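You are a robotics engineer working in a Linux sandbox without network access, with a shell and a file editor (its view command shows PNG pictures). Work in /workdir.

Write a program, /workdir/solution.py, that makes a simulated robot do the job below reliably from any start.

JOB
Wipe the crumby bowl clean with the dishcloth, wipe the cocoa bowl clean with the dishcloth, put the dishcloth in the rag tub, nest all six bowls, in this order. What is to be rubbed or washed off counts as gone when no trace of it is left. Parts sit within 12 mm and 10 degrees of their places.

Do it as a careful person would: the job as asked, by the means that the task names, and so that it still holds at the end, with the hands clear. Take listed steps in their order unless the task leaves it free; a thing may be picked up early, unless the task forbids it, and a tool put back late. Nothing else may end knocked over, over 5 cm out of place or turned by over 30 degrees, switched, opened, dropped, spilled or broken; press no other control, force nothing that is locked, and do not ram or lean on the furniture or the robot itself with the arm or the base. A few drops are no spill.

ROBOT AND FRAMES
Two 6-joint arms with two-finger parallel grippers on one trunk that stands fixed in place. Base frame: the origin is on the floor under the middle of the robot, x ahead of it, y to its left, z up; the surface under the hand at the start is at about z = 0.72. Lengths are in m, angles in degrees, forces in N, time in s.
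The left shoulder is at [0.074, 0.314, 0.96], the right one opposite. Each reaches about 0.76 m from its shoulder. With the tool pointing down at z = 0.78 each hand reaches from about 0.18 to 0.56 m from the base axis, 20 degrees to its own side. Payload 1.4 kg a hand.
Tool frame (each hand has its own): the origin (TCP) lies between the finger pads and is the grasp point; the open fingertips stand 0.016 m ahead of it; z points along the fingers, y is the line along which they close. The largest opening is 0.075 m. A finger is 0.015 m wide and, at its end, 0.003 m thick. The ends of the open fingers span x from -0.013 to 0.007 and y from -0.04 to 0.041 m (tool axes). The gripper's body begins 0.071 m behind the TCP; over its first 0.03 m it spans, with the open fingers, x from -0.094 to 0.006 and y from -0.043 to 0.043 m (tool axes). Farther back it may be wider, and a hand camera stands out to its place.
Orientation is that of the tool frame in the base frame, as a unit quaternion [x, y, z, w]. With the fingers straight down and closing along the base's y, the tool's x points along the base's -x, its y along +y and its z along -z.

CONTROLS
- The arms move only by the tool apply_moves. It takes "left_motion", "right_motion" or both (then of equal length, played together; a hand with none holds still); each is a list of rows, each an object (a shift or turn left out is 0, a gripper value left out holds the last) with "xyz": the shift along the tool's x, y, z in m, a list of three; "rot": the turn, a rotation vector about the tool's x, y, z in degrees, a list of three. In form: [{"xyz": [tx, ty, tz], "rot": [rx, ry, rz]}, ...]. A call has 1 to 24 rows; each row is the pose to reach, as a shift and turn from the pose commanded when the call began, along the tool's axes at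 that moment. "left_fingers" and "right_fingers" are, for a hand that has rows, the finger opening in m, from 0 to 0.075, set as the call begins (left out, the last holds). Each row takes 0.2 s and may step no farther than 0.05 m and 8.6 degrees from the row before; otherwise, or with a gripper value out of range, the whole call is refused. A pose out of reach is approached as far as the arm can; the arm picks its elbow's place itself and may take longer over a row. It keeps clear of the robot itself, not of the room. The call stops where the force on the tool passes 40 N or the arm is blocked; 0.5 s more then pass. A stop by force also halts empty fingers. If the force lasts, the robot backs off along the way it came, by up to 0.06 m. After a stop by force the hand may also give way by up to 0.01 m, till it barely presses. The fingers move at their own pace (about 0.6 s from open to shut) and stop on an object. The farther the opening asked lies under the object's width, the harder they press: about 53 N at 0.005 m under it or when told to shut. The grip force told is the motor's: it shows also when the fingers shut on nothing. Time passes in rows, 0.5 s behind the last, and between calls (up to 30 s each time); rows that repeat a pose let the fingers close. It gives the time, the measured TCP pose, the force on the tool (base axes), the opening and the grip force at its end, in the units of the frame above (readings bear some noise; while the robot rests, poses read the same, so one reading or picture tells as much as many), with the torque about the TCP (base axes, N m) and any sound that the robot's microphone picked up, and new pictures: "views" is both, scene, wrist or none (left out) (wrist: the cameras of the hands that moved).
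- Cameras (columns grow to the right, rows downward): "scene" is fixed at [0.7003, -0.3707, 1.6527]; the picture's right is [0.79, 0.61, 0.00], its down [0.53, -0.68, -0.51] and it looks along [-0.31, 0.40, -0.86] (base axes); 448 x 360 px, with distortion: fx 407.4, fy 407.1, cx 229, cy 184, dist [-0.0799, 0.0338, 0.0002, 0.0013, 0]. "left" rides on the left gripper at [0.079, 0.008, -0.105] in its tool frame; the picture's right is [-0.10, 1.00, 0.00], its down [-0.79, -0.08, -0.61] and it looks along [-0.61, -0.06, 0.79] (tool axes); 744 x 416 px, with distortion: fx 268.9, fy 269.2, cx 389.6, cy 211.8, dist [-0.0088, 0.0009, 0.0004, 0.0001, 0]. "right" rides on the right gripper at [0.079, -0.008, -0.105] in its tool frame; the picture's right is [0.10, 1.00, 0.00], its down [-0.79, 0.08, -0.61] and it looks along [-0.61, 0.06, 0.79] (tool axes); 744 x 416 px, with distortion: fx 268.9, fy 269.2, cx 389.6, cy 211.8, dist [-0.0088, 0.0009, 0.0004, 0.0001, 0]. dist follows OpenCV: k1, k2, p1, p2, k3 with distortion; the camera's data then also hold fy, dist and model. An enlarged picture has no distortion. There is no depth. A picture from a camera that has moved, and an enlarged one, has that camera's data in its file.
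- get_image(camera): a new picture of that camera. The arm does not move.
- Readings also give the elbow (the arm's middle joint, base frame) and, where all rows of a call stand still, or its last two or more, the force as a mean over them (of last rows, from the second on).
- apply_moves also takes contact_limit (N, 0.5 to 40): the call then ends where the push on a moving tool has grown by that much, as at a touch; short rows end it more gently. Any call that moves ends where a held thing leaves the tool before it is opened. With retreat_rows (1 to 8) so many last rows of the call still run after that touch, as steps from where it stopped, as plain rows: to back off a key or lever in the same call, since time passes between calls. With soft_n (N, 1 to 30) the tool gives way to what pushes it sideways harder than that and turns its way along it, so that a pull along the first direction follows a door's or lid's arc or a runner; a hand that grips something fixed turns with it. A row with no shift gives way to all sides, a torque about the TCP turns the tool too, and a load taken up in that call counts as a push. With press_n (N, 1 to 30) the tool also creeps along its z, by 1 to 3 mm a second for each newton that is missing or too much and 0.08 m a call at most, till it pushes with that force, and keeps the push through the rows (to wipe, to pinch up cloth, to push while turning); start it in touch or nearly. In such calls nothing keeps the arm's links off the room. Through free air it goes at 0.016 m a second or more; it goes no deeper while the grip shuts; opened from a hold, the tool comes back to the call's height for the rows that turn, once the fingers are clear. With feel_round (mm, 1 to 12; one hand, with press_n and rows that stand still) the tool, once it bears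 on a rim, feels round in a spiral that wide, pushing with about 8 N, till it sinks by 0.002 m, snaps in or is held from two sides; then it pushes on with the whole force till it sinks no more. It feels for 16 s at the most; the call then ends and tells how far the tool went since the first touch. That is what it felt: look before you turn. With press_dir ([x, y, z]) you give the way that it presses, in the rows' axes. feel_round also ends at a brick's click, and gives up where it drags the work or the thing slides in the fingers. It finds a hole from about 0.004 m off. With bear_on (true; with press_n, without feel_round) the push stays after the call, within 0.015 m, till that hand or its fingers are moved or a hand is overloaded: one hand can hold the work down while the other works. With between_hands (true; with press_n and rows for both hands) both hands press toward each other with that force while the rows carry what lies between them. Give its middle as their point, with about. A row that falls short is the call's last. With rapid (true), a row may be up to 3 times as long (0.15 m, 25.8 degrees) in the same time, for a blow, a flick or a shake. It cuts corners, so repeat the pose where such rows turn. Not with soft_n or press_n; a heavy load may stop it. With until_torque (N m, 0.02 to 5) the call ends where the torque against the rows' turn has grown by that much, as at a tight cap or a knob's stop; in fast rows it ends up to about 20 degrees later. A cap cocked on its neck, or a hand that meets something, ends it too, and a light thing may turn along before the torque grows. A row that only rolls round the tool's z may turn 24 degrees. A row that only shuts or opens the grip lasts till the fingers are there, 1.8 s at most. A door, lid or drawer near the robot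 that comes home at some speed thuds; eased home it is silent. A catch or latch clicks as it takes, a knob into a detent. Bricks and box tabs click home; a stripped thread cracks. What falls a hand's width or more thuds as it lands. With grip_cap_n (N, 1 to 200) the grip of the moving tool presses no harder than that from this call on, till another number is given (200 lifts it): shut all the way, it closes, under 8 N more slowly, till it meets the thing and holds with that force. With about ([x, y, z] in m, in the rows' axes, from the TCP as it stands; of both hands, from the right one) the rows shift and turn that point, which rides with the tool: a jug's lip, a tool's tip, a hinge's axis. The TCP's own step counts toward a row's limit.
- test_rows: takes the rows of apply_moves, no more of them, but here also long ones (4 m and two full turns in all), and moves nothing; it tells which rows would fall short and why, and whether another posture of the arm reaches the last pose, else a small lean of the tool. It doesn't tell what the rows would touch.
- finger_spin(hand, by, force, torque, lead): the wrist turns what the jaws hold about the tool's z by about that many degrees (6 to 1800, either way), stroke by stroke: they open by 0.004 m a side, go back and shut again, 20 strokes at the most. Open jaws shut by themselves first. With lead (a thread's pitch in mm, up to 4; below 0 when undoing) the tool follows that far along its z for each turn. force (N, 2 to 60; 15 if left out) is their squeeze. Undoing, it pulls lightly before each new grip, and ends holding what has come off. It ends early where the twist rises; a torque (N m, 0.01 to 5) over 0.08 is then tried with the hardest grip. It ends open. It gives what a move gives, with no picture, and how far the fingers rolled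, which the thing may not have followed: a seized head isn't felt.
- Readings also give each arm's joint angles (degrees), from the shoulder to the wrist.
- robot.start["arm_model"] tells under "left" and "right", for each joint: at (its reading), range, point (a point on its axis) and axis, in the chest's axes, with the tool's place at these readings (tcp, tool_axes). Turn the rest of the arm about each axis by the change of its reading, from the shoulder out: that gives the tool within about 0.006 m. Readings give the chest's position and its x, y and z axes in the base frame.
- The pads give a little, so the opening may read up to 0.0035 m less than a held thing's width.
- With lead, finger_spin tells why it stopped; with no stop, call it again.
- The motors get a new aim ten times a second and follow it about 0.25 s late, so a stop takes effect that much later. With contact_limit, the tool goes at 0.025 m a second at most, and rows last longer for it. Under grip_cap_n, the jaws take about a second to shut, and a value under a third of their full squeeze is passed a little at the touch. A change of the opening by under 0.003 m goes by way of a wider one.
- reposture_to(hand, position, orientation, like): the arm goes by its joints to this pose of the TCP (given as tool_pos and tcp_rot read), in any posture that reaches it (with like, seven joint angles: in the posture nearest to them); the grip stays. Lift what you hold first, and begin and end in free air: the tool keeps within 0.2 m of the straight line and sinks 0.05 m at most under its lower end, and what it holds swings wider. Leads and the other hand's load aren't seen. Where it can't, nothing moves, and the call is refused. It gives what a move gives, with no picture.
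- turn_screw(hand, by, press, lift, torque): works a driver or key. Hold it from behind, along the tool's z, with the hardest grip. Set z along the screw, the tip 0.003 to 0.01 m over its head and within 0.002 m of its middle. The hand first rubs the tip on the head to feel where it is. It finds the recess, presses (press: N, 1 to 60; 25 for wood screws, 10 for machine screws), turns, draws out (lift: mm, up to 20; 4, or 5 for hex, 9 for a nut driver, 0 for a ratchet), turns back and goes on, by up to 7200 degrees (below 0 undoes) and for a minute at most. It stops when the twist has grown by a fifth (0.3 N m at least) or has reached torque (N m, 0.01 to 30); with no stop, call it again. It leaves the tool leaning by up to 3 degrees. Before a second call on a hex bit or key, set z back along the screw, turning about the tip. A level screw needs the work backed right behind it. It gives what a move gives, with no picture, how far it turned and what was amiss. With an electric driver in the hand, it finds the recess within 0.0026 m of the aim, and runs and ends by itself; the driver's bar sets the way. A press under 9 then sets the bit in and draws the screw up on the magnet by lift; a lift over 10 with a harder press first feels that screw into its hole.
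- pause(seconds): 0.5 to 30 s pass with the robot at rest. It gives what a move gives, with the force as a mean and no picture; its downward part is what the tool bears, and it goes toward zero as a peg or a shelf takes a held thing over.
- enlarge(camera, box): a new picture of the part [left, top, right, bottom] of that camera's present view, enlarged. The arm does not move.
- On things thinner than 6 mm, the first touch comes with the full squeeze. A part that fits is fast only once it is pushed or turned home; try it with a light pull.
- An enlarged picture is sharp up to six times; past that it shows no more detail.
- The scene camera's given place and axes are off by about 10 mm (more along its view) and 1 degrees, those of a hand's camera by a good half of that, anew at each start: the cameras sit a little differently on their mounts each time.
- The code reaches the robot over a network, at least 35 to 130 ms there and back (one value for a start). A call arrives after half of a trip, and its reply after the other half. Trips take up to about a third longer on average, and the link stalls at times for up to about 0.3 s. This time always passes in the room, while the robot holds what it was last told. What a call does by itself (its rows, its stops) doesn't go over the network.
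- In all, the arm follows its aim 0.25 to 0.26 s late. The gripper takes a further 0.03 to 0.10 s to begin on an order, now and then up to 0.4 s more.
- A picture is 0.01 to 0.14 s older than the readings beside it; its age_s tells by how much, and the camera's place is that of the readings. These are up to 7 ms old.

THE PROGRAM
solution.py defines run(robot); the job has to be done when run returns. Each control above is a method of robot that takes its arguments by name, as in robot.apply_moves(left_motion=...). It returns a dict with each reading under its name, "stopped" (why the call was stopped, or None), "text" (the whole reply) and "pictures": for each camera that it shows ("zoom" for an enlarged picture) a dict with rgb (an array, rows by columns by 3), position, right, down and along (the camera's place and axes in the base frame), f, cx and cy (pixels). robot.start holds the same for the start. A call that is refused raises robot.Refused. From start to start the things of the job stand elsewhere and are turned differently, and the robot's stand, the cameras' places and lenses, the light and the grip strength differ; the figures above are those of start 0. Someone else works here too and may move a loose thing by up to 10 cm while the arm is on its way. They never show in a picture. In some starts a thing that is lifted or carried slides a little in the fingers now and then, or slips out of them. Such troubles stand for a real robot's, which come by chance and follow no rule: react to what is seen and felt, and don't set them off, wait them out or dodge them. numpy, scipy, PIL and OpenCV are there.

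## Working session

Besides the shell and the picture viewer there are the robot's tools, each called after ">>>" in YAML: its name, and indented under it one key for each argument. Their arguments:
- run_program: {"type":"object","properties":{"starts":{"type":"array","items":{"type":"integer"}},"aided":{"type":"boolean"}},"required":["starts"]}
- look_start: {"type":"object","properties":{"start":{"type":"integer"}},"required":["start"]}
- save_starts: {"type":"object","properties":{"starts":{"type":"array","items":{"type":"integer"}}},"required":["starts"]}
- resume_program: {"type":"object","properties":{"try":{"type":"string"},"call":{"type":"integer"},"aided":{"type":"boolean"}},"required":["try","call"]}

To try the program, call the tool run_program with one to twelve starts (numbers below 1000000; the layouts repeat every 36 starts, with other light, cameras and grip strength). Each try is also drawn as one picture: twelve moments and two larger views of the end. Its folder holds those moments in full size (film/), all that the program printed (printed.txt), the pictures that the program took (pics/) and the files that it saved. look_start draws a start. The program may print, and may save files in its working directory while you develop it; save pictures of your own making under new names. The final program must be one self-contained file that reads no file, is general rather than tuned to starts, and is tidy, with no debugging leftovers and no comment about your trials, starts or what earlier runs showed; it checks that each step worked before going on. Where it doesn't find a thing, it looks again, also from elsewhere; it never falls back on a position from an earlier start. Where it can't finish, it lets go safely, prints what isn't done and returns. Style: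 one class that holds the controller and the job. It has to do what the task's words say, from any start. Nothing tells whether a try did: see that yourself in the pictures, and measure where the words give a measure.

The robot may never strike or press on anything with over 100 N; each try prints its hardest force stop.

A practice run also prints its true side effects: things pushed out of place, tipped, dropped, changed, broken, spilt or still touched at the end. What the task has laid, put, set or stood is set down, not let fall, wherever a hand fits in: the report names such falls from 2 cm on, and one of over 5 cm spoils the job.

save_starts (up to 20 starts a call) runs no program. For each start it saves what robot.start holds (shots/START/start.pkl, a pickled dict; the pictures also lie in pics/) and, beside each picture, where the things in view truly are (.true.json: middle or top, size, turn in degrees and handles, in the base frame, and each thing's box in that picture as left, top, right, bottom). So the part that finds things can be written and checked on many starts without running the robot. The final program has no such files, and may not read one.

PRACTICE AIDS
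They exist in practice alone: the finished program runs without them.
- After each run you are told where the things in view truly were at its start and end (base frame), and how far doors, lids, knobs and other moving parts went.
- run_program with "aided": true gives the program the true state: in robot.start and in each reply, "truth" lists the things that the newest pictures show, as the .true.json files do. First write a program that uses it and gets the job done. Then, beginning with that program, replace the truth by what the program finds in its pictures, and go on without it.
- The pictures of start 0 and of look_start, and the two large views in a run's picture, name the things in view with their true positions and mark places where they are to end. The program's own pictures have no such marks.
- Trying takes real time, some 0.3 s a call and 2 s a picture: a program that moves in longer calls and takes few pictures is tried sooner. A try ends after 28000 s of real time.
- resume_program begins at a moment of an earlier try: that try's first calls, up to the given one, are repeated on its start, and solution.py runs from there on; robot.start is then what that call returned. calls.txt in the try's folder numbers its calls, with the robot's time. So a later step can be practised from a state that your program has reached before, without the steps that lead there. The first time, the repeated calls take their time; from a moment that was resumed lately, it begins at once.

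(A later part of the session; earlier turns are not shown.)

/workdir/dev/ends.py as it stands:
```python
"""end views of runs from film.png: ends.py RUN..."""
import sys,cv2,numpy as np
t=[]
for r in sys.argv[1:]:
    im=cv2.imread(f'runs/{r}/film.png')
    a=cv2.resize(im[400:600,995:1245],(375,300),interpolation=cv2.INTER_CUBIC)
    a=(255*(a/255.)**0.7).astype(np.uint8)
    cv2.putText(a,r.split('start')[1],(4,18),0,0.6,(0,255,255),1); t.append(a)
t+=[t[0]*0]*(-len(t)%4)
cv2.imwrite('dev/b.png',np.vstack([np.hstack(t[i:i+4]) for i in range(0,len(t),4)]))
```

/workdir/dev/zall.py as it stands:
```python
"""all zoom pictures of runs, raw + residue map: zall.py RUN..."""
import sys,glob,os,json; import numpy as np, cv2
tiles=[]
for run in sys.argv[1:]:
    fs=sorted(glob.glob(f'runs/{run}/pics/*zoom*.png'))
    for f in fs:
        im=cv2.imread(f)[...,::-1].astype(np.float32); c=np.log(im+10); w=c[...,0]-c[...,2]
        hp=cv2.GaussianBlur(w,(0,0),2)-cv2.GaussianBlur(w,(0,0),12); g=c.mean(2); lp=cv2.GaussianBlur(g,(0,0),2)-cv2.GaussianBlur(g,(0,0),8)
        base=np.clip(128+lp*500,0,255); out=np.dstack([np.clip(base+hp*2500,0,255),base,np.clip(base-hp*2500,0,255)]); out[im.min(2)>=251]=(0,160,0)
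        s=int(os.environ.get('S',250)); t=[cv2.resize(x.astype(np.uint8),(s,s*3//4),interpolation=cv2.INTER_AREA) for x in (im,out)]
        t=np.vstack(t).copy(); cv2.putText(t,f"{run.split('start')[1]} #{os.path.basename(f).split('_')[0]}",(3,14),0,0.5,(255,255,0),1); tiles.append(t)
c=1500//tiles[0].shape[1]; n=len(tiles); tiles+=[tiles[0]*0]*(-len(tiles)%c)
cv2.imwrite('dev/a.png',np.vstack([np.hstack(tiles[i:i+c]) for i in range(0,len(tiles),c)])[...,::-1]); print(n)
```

```bash
cd /workdir; export OMP_NUM_THREADS=1; S=185 python dev/zall.py $(ls runs | grep ^050_); python dev/ends.py $(ls runs | grep ^050_); grep -il "thud\|held thing" runs/050_*/calls.txt; head -5 runs/050_start372/calls.txt
```

```text
36
1 3.0 s apply_moves
2 4.6 s apply_moves
3 4.8 s get_image
4 6.4 s apply_moves
5 6.5 s get_image
```

View /workdir/dev/a.png

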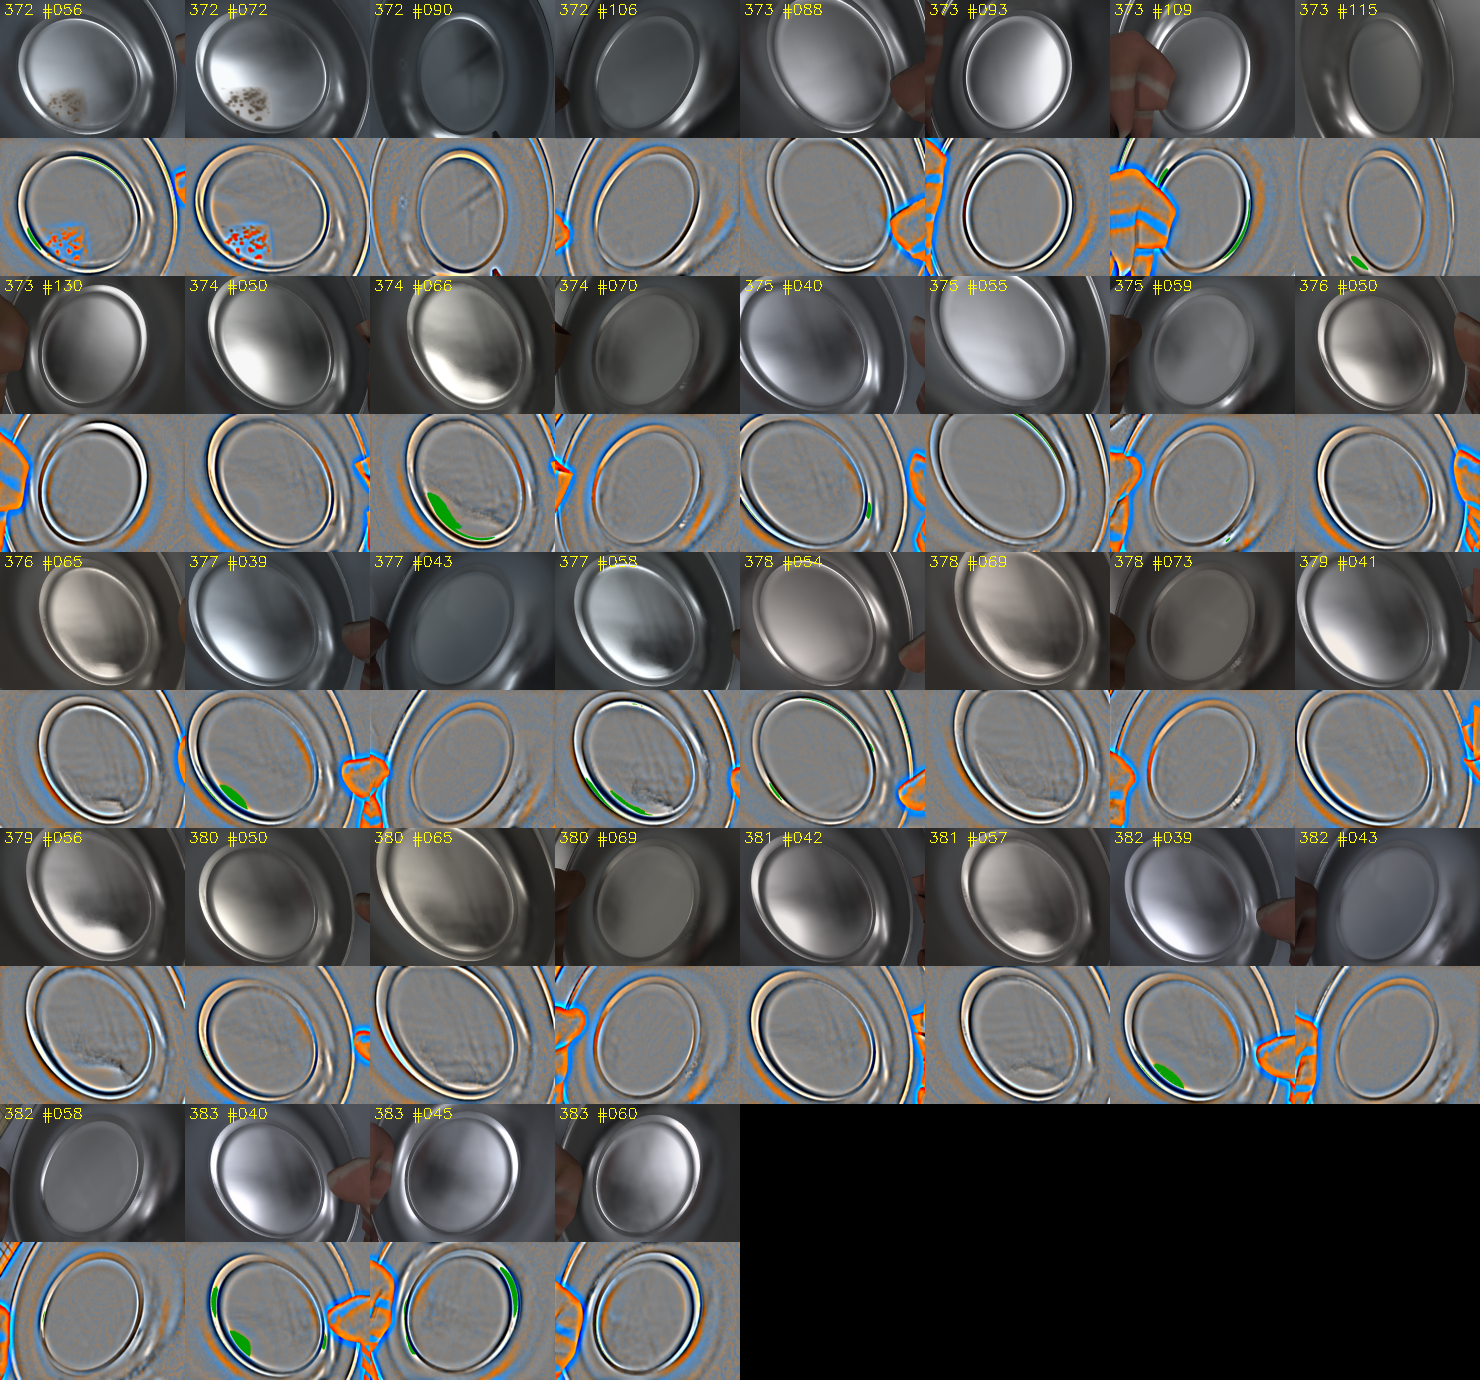

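View /workdir/dev/b.png

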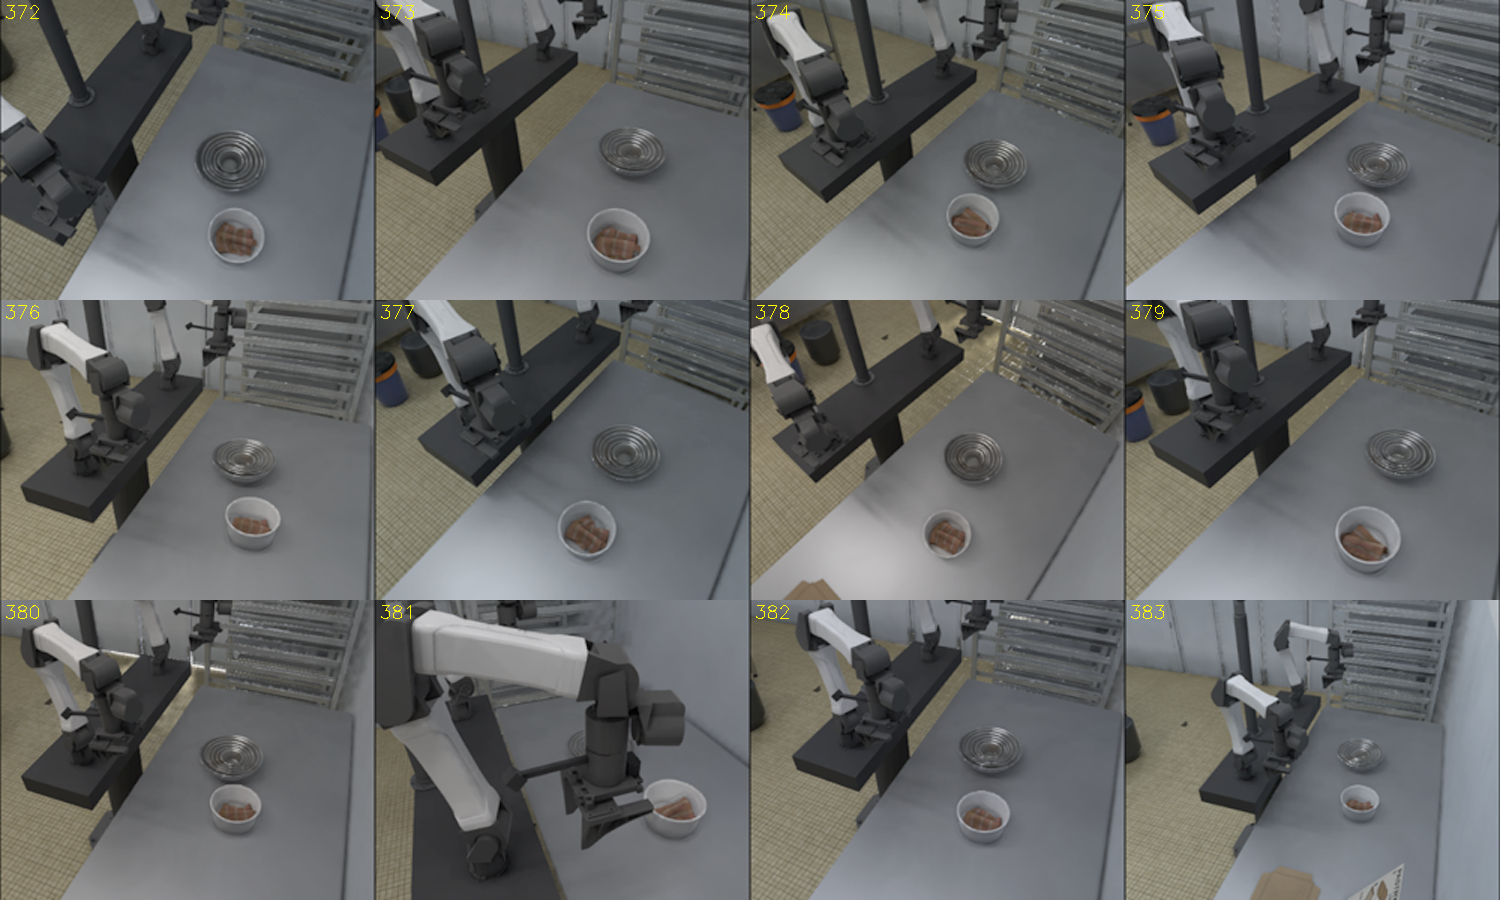

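```bash
cd /workdir && cat dev/m.py; sed -n 18,92p runs/050_start372/calls.txt | tr '\n' ';'; ls runs/050_start372/pics | grep png | head -50 | tr '\n' ' '
```

```text
import sys; sys.path.insert(0,'dev')
from rl import *
ims=[]
for a in sys.argv[2:]:
    r,n=a.split(':'); r=[d for d in os.listdir('runs') if d.startswith(r.replace('_','_start'))][0]; L=load(r)
    for k in n.split(','):
        im=(255*(pic(L[int(k)][2])['rgb']/255)**0.7).astype(np.uint8)
        ims.append(label(im[:,100:-100] if im.shape[1]>600 else im,f'{r[-3:]}:{k}'))
nc=int(sys.argv[1]); mosaic(ims,'dev/a.png',nc,1500//nc)
18 34.6 s apply_moves;19 34.7 s get_image;20 40.7 s apply_moves;21 43.4 s apply_moves;22 43.5 s get_image;23 46.7 s apply_moves;24 48.4 s apply_moves;25 48.6 s get_image;26 52.2 s apply_moves;27 52.3 s get_image;28 54.1 s apply_moves;29 57.1 s apply_moves;30 59.3 s apply_moves;31 60.8 s apply_moves;32 63.7 s apply_moves;33 63.8 s get_image;34 64.9 s apply_moves;35 65.0 s get_image;36 66.6 s apply_moves;37 68.0 s apply_moves;38 73.5 s apply_moves;39 78.9 s apply_moves;40 80.3 s apply_moves;41 81.7 s apply_moves;42 83.3 s apply_moves;43 83.4 s get_image;44 83.7 s enlarge;45 85.5 s apply_moves;46 85.5 s get_image;47 86.8 s apply_moves;48 86.9 s get_image;49 88.4 s apply_moves;50 89.8 s apply_moves;51 95.3 s apply_moves;52 100.7 s apply_moves;53 102.2 s apply_moves;54 103.5 s apply_moves;55 105.2 s apply_moves;56 105.2 s get_image;57 105.5 s enlarge;58 108.1 s apply_moves;59 108.2 s get_image;60 109.4 s apply_moves;61 109.5 s get_image;62 111.1 s apply_moves;63 112.5 s apply_moves;64 118.0 s apply_moves;65 123.5 s apply_moves;66 124.9 s apply_moves;67 125.9 s apply_moves;68 129.2 s apply_moves;69 132.3 s apply_moves;70 132.4 s get_image;71 132.6 s enlarge;72 135.8 s apply_moves;73 138.1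 s apply_moves;74 138.2 s get_image;75 139.4 s apply_moves;76 139.5 s get_image;77 141.1 s apply_moves;78 142.6 s apply_moves;79 148.0 s apply_moves;80 153.4 s apply_moves;81 154.9 s apply_moves;82 157.2 s apply_moves;83 157.3 s get_image;84 157.6 s enlarge;85 160.7 s apply_moves;86 160.9 s get_image;87 164.9 s apply_moves;88 165.0 s get_image;89 167.2 s apply_moves;90 168.4 s apply_moves;91 170.1 s apply_moves;92 173.5 s apply_moves;000_left.png 000_right.png 000_scene.png 003_right.png 006_right.png 010_left.png 012_left.png 015_left.png 017_left.png 021_right.png 024_right.png 028_left.png 032_right.png 035_right.png 042_right.png 045_right.png 055_right.png 056_zoom.png 059_right.png 061_right.png 071_right.png 072_zoom.png 075_right.png 077_right.png 089_left.png 090_zoom.png 093_right.png 096_right.png 105_right.png 106_zoom.png 108_right.png 110_right.png 116_right.png 119_right.png 121_right.png 125_right.png 130_right.png 132_right.png 134_right.png 136_right.png 145_right.png 149_left.png 151_left.png 155_left.png 160_left.png 162_left.png 164_left.png 166_left.png 177_left.png 181_left.png 
```

```bash
cd /workdir && python dev/m.py 3 050_372:33,35,43,46,48,56,59,61,70
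```

```text
(no output)
```

View /workdir/dev/a.png

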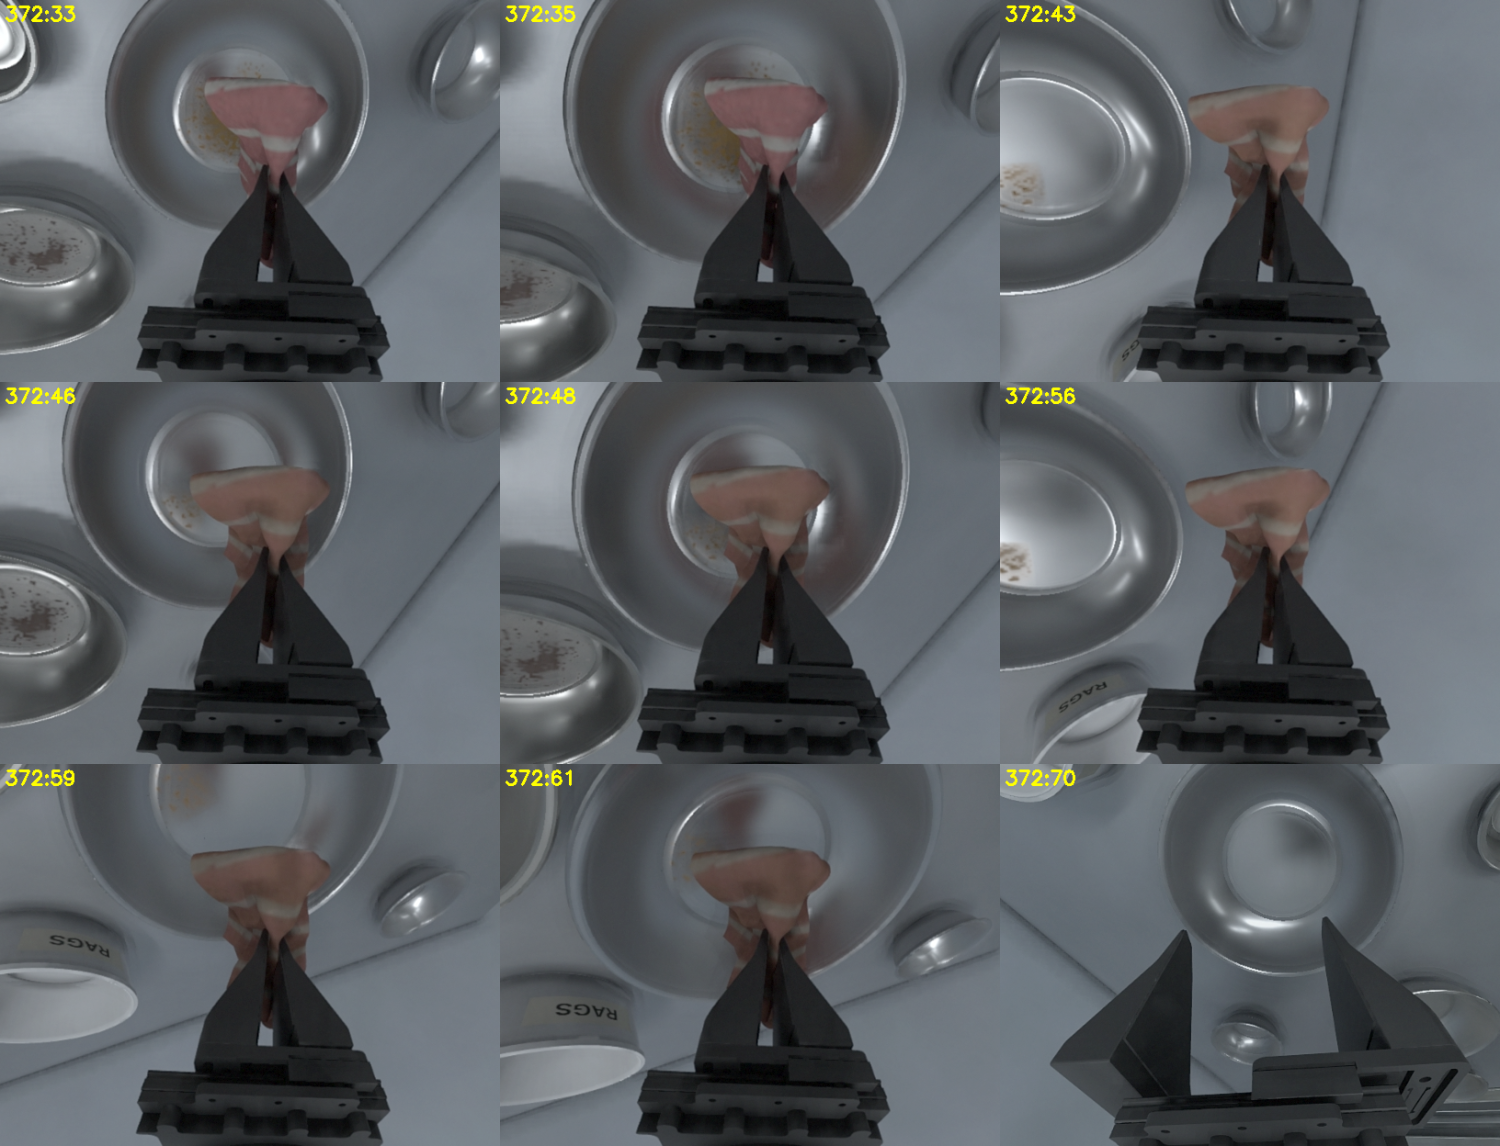

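>>> run_program:
  starts: [384,385,386,387,388,389,390,391,392,393,394,395]

```text
start 384: the program ran to its end; ended at 395 s after 286 calls; force stops 0; side effects: none; picture: runs/051_start384/film.png
truly, at the start (base frame, m): dishcloth middle [0.415, -0.248, 0.725]; crumby bowl middle [0.563, 0.14, 0.75], turned -90.0 degrees; cocoa bowl middle [0.42, -0.069, 0.747], turned -87.0 degrees; rag tub top [0.624, -0.142, 0.724], turned -78.0 degrees; prep bowl middle [0.427, 0.365, 0.745], turned -90.0 degrees; prep bowl middle [0.661, 0.399, 0.743], turned 27.0 degrees; prep bowl middle [0.433, 0.538, 0.74], turned 96.0 degrees; prep bowl middle [0.381, 0.201, 0.738], turned -110.0 degrees
truly, at the end (base frame, m): dishcloth middle [0.634, -0.14, 0.74]; crumby bowl middle [0.463, 0.116, 0.75], turned -57.0 degrees; cocoa bowl middle [0.462, 0.119, 0.749], turned -80.0 degrees; rag tub top [0.624, -0.142, 0.724], turned -78.0 degrees; prep bowl middle [0.464, 0.119, 0.749], turned -92.0 degrees; prep bowl middle [0.464, 0.118, 0.749], turned 28.0 degrees; prep bowl middle [0.468, 0.118, 0.749], turned 69.0 degrees; prep bowl middle [0.47, 0.115, 0.749], turned -123.0 degrees; pastry box left lid wing middle [0.429, -0.634, 0.721], turned to 0.0 degrees (shut 90.0, open 0.0); pastry box lid flap middle [0.52, -0.541, 0.721], turned to 0.0 degrees (shut 90.0, open 0.0)
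truly, parts that move: pastry box lid flap turns from 90 (shut) to 0 (open) degrees: 0 at the start, 0 to 0 on the way, 0 at the end; pastry box left lid wing turns from 90 (shut) to 0 (open) degrees: 0 at the start, 0 to 0 on the way, 0 at the end; pastry box lid turns from 90 (shut) to 0 (open) degrees: 0 at the start, 0 to 0 on the way, 0 at the end; pastry box right lid wing turns from 90 (shut) to 0 (open) degrees: 0 at the start, 0 to 0 on the way, 0 at the end
All steps are done.

start 385: the program ran to its end; ended at 306 s after 219 calls; force stops 0; side effects: none; picture: runs/051_start385/film.png
truly, at the start (base frame, m): dishcloth middle [0.365, -0.398, 0.725]; crumby bowl middle [0.513, -0.01, 0.75], turned -90.0 degrees; cocoa bowl middle [0.382, -0.21, 0.747], turned -90.0 degrees; rag tub top [0.688, -0.268, 0.724], turned -124.0 degrees; prep bowl middle [0.374, 0.197, 0.745], turned -99.0 degrees; prep bowl middle [0.605, 0.248, 0.743], turned 111.0 degrees; prep bowl middle [0.35, 0.383, 0.74], turned 144.0 degrees; prep bowl middle [0.307, -0.05, 0.738], turned -93.0 degrees
truly, at the end (base frame, m): dishcloth middle [0.693, -0.268, 0.738]; crumby bowl middle [0.513, -0.01, 0.75], turned -90.0 degrees; cocoa bowl middle [0.513, -0.012, 0.749], turned -92.0 degrees; rag tub top [0.688, -0.268, 0.724], turned -124.0 degrees; prep bowl middle [0.516, -0.011, 0.749], turned -121.0 degrees; prep bowl middle [0.515, -0.012, 0.749], turned 98.0 degrees; prep bowl middle [0.52, -0.011, 0.749], turned 94.0 degrees; prep bowl middle [0.519, -0.006, 0.749], turned -108.0 degrees
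truly, parts that move: pastry box lid flap turns from 90 (shut) to 0 (open) degrees: 0 at the start, 0 to 0 on the way, 0 at the end; pastry box left lid wing turns from 90 (shut) to 0 (open) degrees: 0 at the start, 0 to 0 on the way, 0 at the end; pastry box lid turns from 90 (shut) to 0 (open) degrees: 0 at the start, 0 to 0 on the way, 0 at the end; pastry box right lid wing turns from 90 (shut) to 0 (open) degrees: 0 at the start, 0 to 0 on the way, 0 at the end
All steps are done.

start 386: the program ran to its end; ended at 251 s after 197 calls; force stops 0; side effects: none; picture: runs/051_start386/film.png
truly, at the start (base frame, m): dishcloth middle [0.365, -0.348, 0.725]; crumby bowl middle [0.513, 0.04, 0.75], turned -90.0 degrees; cocoa bowl middle [0.382, -0.16, 0.747], turned -90.0 degrees; rag tub top [0.665, -0.22, 0.724], turned -78.0 degrees; prep bowl middle [0.352, 0.239, 0.745], turned -93.0 degrees; prep bowl middle [0.552, 0.249, 0.743], turned -89.0 degrees; prep bowl middle [0.598, 0.402, 0.74], turned -91.0 degrees; prep bowl middle [0.323, 0.066, 0.738], turned -89.0 degrees; rag tub middle [0.665, -0.22, 0.758], turned -78.0 degrees
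truly, at the end (base frame, m): dishcloth middle [0.67, -0.216, 0.737]; crumby bowl middle [0.526, 0.014, 0.75], turned -67.0 degrees; cocoa bowl middle [0.527, 0.021, 0.749], turned -88.0 degrees; rag tub top [0.665, -0.22, 0.724], turned -78.0 degrees; prep bowl middle [0.527, 0.017, 0.749], turned -59.0 degrees; prep bowl middle [0.529, 0.015, 0.749], turned -86.0 degrees; prep bowl middle [0.529, 0.017, 0.749], turned -138.0 degrees; prep bowl middle [0.528, 0.014, 0.749], turned -89.0 degrees
truly, parts that move: pastry box lid flap turns from 90 (shut) to 0 (open) degrees: 0 at the start, 0 to 0 on the way, 0 at the end; pastry box lid turns from 90 (shut) to 0 (open) degrees: 0 at the start, 0 to 0 on the way, 0 at the end; pastry box left lid wing turns from 90 (shut) to 0 (open) degrees: 0 at the start, 0 to 0 on the way, 0 at the end; pastry box right lid wing turns from 90 (shut) to 0 (open) degrees: 0 at the start, 0 to 0 on the way, 0 at the end
All steps are done.

start 387: the program ran to its end; ended at 363 s after 263 calls; force stops 0; side effects: none; picture: runs/051_start387/film.png
truly, at the start (base frame, m): dishcloth middle [0.415, -0.298, 0.725]; crumby bowl middle [0.563, 0.09, 0.75], turned -90.0 degrees; cocoa bowl middle [0.432, -0.11, 0.747], turned -90.0 degrees; rag tub top [0.717, -0.195, 0.724], turned -82.0 degrees; prep bowl middle [0.475, 0.299, 0.745], turned -84.0 degrees; prep bowl middle [0.71, 0.307, 0.743], turned -167.0 degrees; prep bowl middle [0.498, 0.496, 0.74], turned 112.0 degrees; prep bowl middle [0.391, 0.128, 0.738], turned -94.0 degrees
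truly, at the end (base frame, m): dishcloth middle [0.725, -0.196, 0.738]; crumby bowl middle [0.496, 0.085, 0.75], turned -64.0 degrees; cocoa bowl middle [0.502, 0.09, 0.749], turned -86.0 degrees; rag tub top [0.717, -0.195, 0.724], turned -82.0 degrees; prep bowl middle [0.5, 0.088, 0.749], turned -79.0 degrees; prep bowl middle [0.499, 0.084, 0.749], turned -172.0 degrees; prep bowl middle [0.495, 0.085, 0.749], turned 60.0 degrees; prep bowl middle [0.498, 0.088, 0.749], turned -64.0 degrees
truly, parts that move: pastry box lid flap turns from 90 (shut) to 0 (open) degrees: 0 at the start, 0 to 0 on the way, 0 at the end; pastry box left lid wing turns from 90 (shut) to 0 (open) degrees: 0 at the start, 0 to 0 on the way, 0 at the end; pastry box lid turns from 90 (shut) to 0 (open) degrees: 0 at the start, 0 to 0 on the way, 0 at the end; pastry box right lid wing turns from 90 (shut) to 0 (open) degrees: 0 at the start, 0 to 0 on the way, 0 at the end
All steps are done.

start 388: the program ran to its end; ended at 315 s after 216 calls; force stops 0; side effects: none; picture: runs/051_start388/film.png
truly, at the start (base frame, m): dishcloth middle [0.415, -0.398, 0.725]; crumby bowl middle [0.563, -0.01, 0.75], turned -90.0 degrees; cocoa bowl middle [0.426, -0.22, 0.747], turned -91.0 degrees; rag tub top [0.648, -0.264, 0.724], turned -53.0 degrees; prep bowl middle [0.405, 0.211, 0.745], turned -87.0 degrees; prep bowl middle [0.702, 0.217, 0.743], turned 70.0 degrees; prep bowl middle [0.375, 0.385, 0.74], turned -164.0 degrees; prep bowl middle [0.366, -0.056, 0.738], turned -77.0 degrees
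truly, at the end (base frame, m): dishcloth middle [0.65, -0.261, 0.735]; crumby bowl middle [0.563, -0.051, 0.75], turned -34.0 degrees; cocoa bowl middle [0.562, -0.053, 0.749], turned -88.0 degrees; rag tub top [0.648, -0.264, 0.724], turned -53.0 degrees; prep bowl middle [0.563, -0.054, 0.749], turned -109.0 degrees; prep bowl middle [0.563, -0.051, 0.749], turned 71.0 degrees; prep bowl middle [0.564, -0.052, 0.749], turned 154.0 degrees; prep bowl middle [0.566, -0.048, 0.749], turned -73.0 degrees
truly, parts that move: pastry box lid flap turns from 90 (shut) to 0 (open) degrees: 0 at the start, 0 to 0 on the way, 0 at the end; pastry box left lid wing turns from 90 (shut) to 0 (open) degrees: 0 at the start, 0 to 0 on the way, 0 at the end; pastry box lid turns from 90 (shut) to 0 (open) degrees: 0 at the start, 0 to 0 on the way, 0 at the end; pastry box right lid wing turns from 90 (shut) to 0 (open) degrees: 0 at the start, 0 to 0 on the way, 0 at the end
All steps are done.

start 389: the program ran to its end; ended at 300 s after 210 calls; force stops 0; side effects: none; picture: runs/051_start389/film.png
truly, at the start (base frame, m): dishcloth middle [0.365, -0.448, 0.725]; crumby bowl middle [0.513, -0.06, 0.75], turned -90.0 degrees; cocoa bowl middle [0.367, -0.277, 0.747], turned -89.0 degrees; rag tub top [0.616, -0.328, 0.724], turned -120.0 degrees; prep bowl middle [0.361, 0.147, 0.745], turned -83.0 degrees; prep bowl middle [0.613, 0.193, 0.743], turned -23.0 degrees; prep bowl middle [0.357, 0.336, 0.74], turned 156.0 degrees; prep bowl middle [0.306, -0.097, 0.738], turned -94.0 degrees; rag tub middle [0.616, -0.328, 0.758], turned -120.0 degrees; empty tray trolley middle [0.55, 0.77, 0.937], turned 0.0 degrees
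truly, at the end (base frame, m): dishcloth middle [0.615, -0.328, 0.738]; crumby bowl middle [0.513, -0.06, 0.75], turned -90.0 degrees; cocoa bowl middle [0.513, -0.058, 0.749], turned -90.0 degrees; rag tub top [0.616, -0.328, 0.724], turned -120.0 degrees; prep bowl middle [0.509, -0.058, 0.749], turned -82.0 degrees; prep bowl middle [0.509, -0.059, 0.749], turned -21.0 degrees; prep bowl middle [0.514, -0.059, 0.749], turned 107.0 degrees; prep bowl middle [0.516, -0.056, 0.749], turned -114.0 degrees
truly, parts that move: pastry box lid flap turns from 90 (shut) to 0 (open) degrees: 0 at the start, 0 to 0 on the way, 0 at the end; pastry box left lid wing turns from 90 (shut) to 0 (open) degrees: 0 at the start, 0 to 0 on the way, 0 at the end; pastry box lid turns from 90 (shut) to 0 (open) degrees: 0 at the start, 0 to 0 on the way, 0 at the end; pastry box right lid wing turns from 90 (shut) to 0 (open) degrees: 0 at the start, 0 to 0 on the way, 0 at the end
All steps are done.

start 390: the program ran to its end; ended at 309 s after 218 calls; force stops 0; side effects: none; picture: runs/051_start390/film.png
truly, at the start (base frame, m): dishcloth middle [0.365, -0.348, 0.725]; crumby bowl middle [0.513, 0.04, 0.75], turned -90.0 degrees; cocoa bowl middle [0.368, -0.177, 0.747], turned -96.0 degrees; rag tub top [0.618, -0.185, 0.724], turned -63.0 degrees; prep bowl middle [0.36, 0.239, 0.745], turned -93.0 degrees; prep bowl middle [0.638, 0.307, 0.743], turned -122.0 degrees; prep bowl middle [0.367, 0.425, 0.74], turned -165.0 degrees; prep bowl middle [0.325, 0.073, 0.738], turned -64.0 degrees; empty tray trolley middle [0.55, 0.87, 0.937], turned 0.0 degrees
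truly, at the end (base frame, m): dishcloth middle [0.614, -0.182, 0.737]; crumby bowl middle [0.525, 0.032, 0.75], turned -60.0 degrees; cocoa bowl middle [0.525, 0.033, 0.749], turned -96.0 degrees; rag tub top [0.618, -0.185, 0.724], turned -63.0 degrees; prep bowl middle [0.522, 0.031, 0.749], turned -109.0 degrees; prep bowl middle [0.518, 0.028, 0.749], turned -128.0 degrees; prep bowl middle [0.521, 0.032, 0.749], turned 163.0 degrees; prep bowl middle [0.524, 0.029, 0.749], turned -64.0 degrees
truly, parts that move: pastry box lid flap turns from 90 (shut) to 0 (open) degrees: 0 at the start, 0 to 0 on the way, 0 at the end; pastry box lid turns from 90 (shut) to 0 (open) degrees: 0 at the start, 0 to 0 on the way, 0 at the end; pastry box right lid wing turns from 90 (shut) to 0 (open) degrees: 0 at the start, 0 to 0 on the way, 0 at the end; pastry box left lid wing turns from 90 (shut) to 0 (open) degrees: 0 at the start, 0 to 0 on the way, 0 at the end
All steps are done.

start 391: the program ran to its end; ended at 278 s after 203 calls; force stops 0; side effects: none; picture: runs/051_start391/film.png
truly, at the start (base frame, m): dishcloth middle [0.265, -0.348, 0.725]; crumby bowl middle [0.413, 0.04, 0.75], turned -90.0 degrees; cocoa bowl middle [0.269, -0.183, 0.747], turned -92.0 degrees; rag tub top [0.509, -0.25, 0.724], turned -108.0 degrees; prep bowl middle [0.269, 0.245, 0.745], turned -87.0 degrees; prep bowl middle [0.474, 0.261, 0.743], turned -95.0 degrees; prep bowl middle [0.267, 0.433, 0.74], turned 147.0 degrees; prep bowl middle [0.209, 0.036, 0.738], turned -82.0 degrees; rag tub middle [0.509, -0.25, 0.758], turned -108.0 degrees
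truly, at the end (base frame, m): dishcloth middle [0.508, -0.247, 0.735]; crumby bowl middle [0.411, 0.034, 0.75], turned -93.0 degrees; cocoa bowl middle [0.409, 0.034, 0.749], turned -95.0 degrees; rag tub top [0.509, -0.25, 0.724], turned -108.0 degrees; prep bowl middle [0.406, 0.03, 0.749], turned 175.0 degrees; prep bowl middle [0.407, 0.03, 0.749], turned -97.0 degrees; prep bowl middle [0.41, 0.034, 0.749], turned 73.0 degrees; prep bowl middle [0.414, 0.035, 0.749], turned 22.0 degrees; rag tub middle [0.509, -0.25, 0.758], turned -108.0 degrees; pastry box lid flap middle [0.37, -0.641, 0.721], turned to 0.0 degrees (shut 90.0, open 0.0)
truly, parts that move: pastry box lid flap turns from 90 (shut) to 0 (open) degrees: 0 at the start, 0 to 0 on the way, 0 at the end; pastry box left lid wing turns from 90 (shut) to 0 (open) degrees: 0 at the start, 0 to 0 on the way, 0 at the end; pastry box lid turns from 90 (shut) to 0 (open) degrees: 0 at the start, 0 to 0 on the way, 0 at the end; pastry box right lid wing turns from 90 (shut) to 0 (open) degrees: 0 at the start, 0 to 0 on the way, 0 at the end
All steps are done.

start 392: the program ran to its end; ended at 282 s after 203 calls; force stops 0; side effects: none; picture: runs/051_start392/film.png
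truly, at the start (base frame, m): dishcloth middle [0.315, -0.398, 0.725]; crumby bowl middle [0.463, -0.01, 0.75], turned -90.0 degrees; cocoa bowl middle [0.332, -0.21, 0.747], turned -90.0 degrees; rag tub top [0.606, -0.314, 0.724], turned -55.0 degrees; prep bowl middle [0.318, 0.196, 0.745], turned -89.0 degrees; prep bowl middle [0.513, 0.196, 0.743], turned -86.0 degrees; prep bowl middle [0.351, 0.393, 0.74], turned 33.0 degrees; prep bowl middle [0.28, -0.041, 0.738], turned -88.0 degrees; rag tub middle [0.606, -0.314, 0.758], turned -55.0 degrees
truly, at the end (base frame, m): dishcloth middle [0.611, -0.314, 0.736]; crumby bowl middle [0.463, -0.009, 0.75], turned -90.0 degrees; cocoa bowl middle [0.466, -0.005, 0.749], turned -91.0 degrees; rag tub top [0.606, -0.314, 0.724], turned -55.0 degrees; prep bowl middle [0.466, -0.006, 0.749], turned -26.0 degrees; prep bowl middle [0.464, -0.009, 0.749], turned -82.0 degrees; prep bowl middle [0.466, -0.011, 0.749], turned -7.0 degrees; prep bowl middle [0.464, -0.008, 0.749], turned -98.0 degrees
truly, parts that move: pastry box lid flap turns from 90 (shut) to 0 (open) degrees: 0 at the start, 0 to 0 on the way, 0 at the end; pastry box lid turns from 90 (shut) to 0 (open) degrees: 0 at the start, 0 to 0 on the way, 0 at the end; pastry box left lid wing turns from 90 (shut) to 0 (open) degrees: 0 at the start, 0 to 0 on the way, 0 at the end; pastry box right lid wing turns from 90 (shut) to 0 (open) degrees: 0 at the start, 0 to 0 on the way, 0 at the end
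All steps are done.

start 393: the program ran to its end; ended at 278 s after 202 calls; force stops 0; side effects: none; picture: runs/051_start393/film.png
truly, at the start (base frame, m): dishcloth middle [0.365, -0.398, 0.725]; crumby bowl middle [0.513, -0.01, 0.75], turned -90.0 degrees; cocoa bowl middle [0.365, -0.217, 0.747], turned -89.0 degrees; rag tub top [0.636, -0.247, 0.724], turned -79.0 degrees; prep bowl middle [0.419, 0.222, 0.745], turned -71.0 degrees; prep bowl middle [0.709, 0.2, 0.743], turned -8.0 degrees; prep bowl middle [0.462, 0.398, 0.74], turned 178.0 degrees; prep bowl middle [0.32, -0.031, 0.738], turned -83.0 degrees; rag tub middle [0.636, -0.247, 0.758], turned -79.0 degrees
truly, at the end (base frame, m): dishcloth middle [0.637, -0.246, 0.739]; crumby bowl middle [0.512, -0.01, 0.75], turned -90.0 degrees; cocoa bowl middle [0.513, -0.004, 0.749], turned -91.0 degrees; rag tub top [0.636, -0.247, 0.724], turned -79.0 degrees; prep bowl middle [0.514, -0.009, 0.749], turned -91.0 degrees; prep bowl middle [0.512, -0.011, 0.749], turned -11.0 degrees; prep bowl middle [0.514, -0.014, 0.749], turned 145.0 degrees; prep bowl middle [0.515, -0.016, 0.749], turned -98.0 degrees
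truly, parts that move: pastry box lid flap turns from 90 (shut) to 0 (open) degrees: 0 at the start, 0 to 0 on the way, 0 at the end; pastry box left lid wing turns from 90 (shut) to 0 (open) degrees: 0 at the start, 0 to 0 on the way, 0 at the end; pastry box lid turns from 90 (shut) to 0 (open) degrees: 0 at the start, 0 to 0 on the way, 0 at the end; pastry box right lid wing turns from 90 (shut) to 0 (open) degrees: 0 at the start, 0 to 0 on the way, 0 at the end
All steps are done.

start 394: the program ran to its end; ended at 291 s after 216 calls; force stops 0; side effects: none; picture: runs/051_start394/film.png
truly, at the start (base frame, m): dishcloth middle [0.365, -0.398, 0.725]; crumby bowl middle [0.513, -0.01, 0.75], turned -90.0 degrees; cocoa bowl middle [0.382, -0.21, 0.747], turned -90.0 degrees; rag tub top [0.631, -0.296, 0.724], turned -83.0 degrees; prep bowl middle [0.358, 0.195, 0.745], turned -89.0 degrees; prep bowl middle [0.616, 0.206, 0.743], turned -84.0 degrees; prep bowl middle [0.385, 0.368, 0.74], turned -164.0 degrees; prep bowl middle [0.329, 0.014, 0.738], turned -55.0 degrees; empty tray trolley middle [0.55, 0.82, 0.937], turned 0.0 degrees
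truly, at the end (base frame, m): dishcloth middle [0.632, -0.293, 0.737]; crumby bowl middle [0.512, -0.009, 0.75], turned -90.0 degrees; cocoa bowl middle [0.512, -0.003, 0.749], turned -91.0 degrees; rag tub top [0.631, -0.296, 0.724], turned -83.0 degrees; prep bowl middle [0.512, -0.007, 0.749], turned -89.0 degrees; prep bowl middle [0.512, -0.008, 0.749], turned -89.0 degrees; prep bowl middle [0.512, -0.009, 0.749], turned 157.0 degrees; prep bowl middle [0.513, -0.004, 0.749], turned -60.0 degrees
truly, parts that move: pastry box lid flap turns from 90 (shut) to 0 (open) degrees: 0 at the start, 0 to 0 on the way, 0 at the end; pastry box left lid wing turns from 90 (shut) to 0 (open) degrees: 0 at the start, 0 to 0 on the way, 0 at the end; pastry box lid turns from 90 (shut) to 0 (open) degrees: 0 at the start, 0 to 0 on the way, 0 at the end; pastry box right lid wing turns from 90 (shut) to 0 (open) degrees: 0 at the start, 0 to 0 on the way, 0 at the end
All steps are done.

start 395: the program ran to its end; ended at 365 s after 256 calls; force stops 0; side effects: none; picture: runs/051_start395/film.png
truly, at the start (base frame, m): dishcloth middle [0.415, -0.298, 0.725]; crumby bowl middle [0.563, 0.09, 0.75], turned -90.0 degrees; cocoa bowl middle [0.417, -0.124, 0.747], turned -94.0 degrees; rag tub top [0.618, -0.16, 0.724], turned -90.0 degrees; prep bowl middle [0.416, 0.31, 0.745], turned -89.0 degrees; prep bowl middle [0.625, 0.387, 0.743], turned -113.0 degrees; prep bowl middle [0.418, 0.52, 0.74], turned -150.0 degrees; prep bowl middle [0.371, 0.092, 0.738], turned -110.0 degrees; rag tub middle [0.618, -0.16, 0.758], turned -90.0 degrees
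truly, at the end (base frame, m): dishcloth middle [0.619, -0.158, 0.739]; crumby bowl middle [0.503, 0.085, 0.75], turned -80.0 degrees; cocoa bowl middle [0.501, 0.086, 0.749], turned -98.0 degrees; rag tub top [0.618, -0.16, 0.724], turned -90.0 degrees; prep bowl middle [0.502, 0.085, 0.749], turned -108.0 degrees; prep bowl middle [0.499, 0.088, 0.749], turned -114.0 degrees; prep bowl middle [0.502, 0.087, 0.749], turned 169.0 degrees; prep bowl middle [0.505, 0.082, 0.749], turned -77.0 degrees
truly, parts that move: pastry box lid flap turns from 90 (shut) to 0 (open) degrees: 0 at the start, 0 to 0 on the way, 0 at the end; pastry box left lid wing turns from 90 (shut) to 0 (open) degrees: 0 at the start, 0 to 0 on the way, 0 at the end; pastry box lid turns from 90 (shut) to 0 (open) degrees: 0 at the start, 0 to 0 on the way, 0 at the end; pastry box right lid wing turns from 90 (shut) to 0 (open) degrees: 0 at the start, 0 to 0 on the way, 0 at the end
All steps are done.
```

```bash
cd /workdir; export OMP_NUM_THREADS=1; S=185 python dev/zall.py $(ls runs | grep ^051_); python dev/ends.py $(ls runs | grep ^051_)
```

```text
34
```

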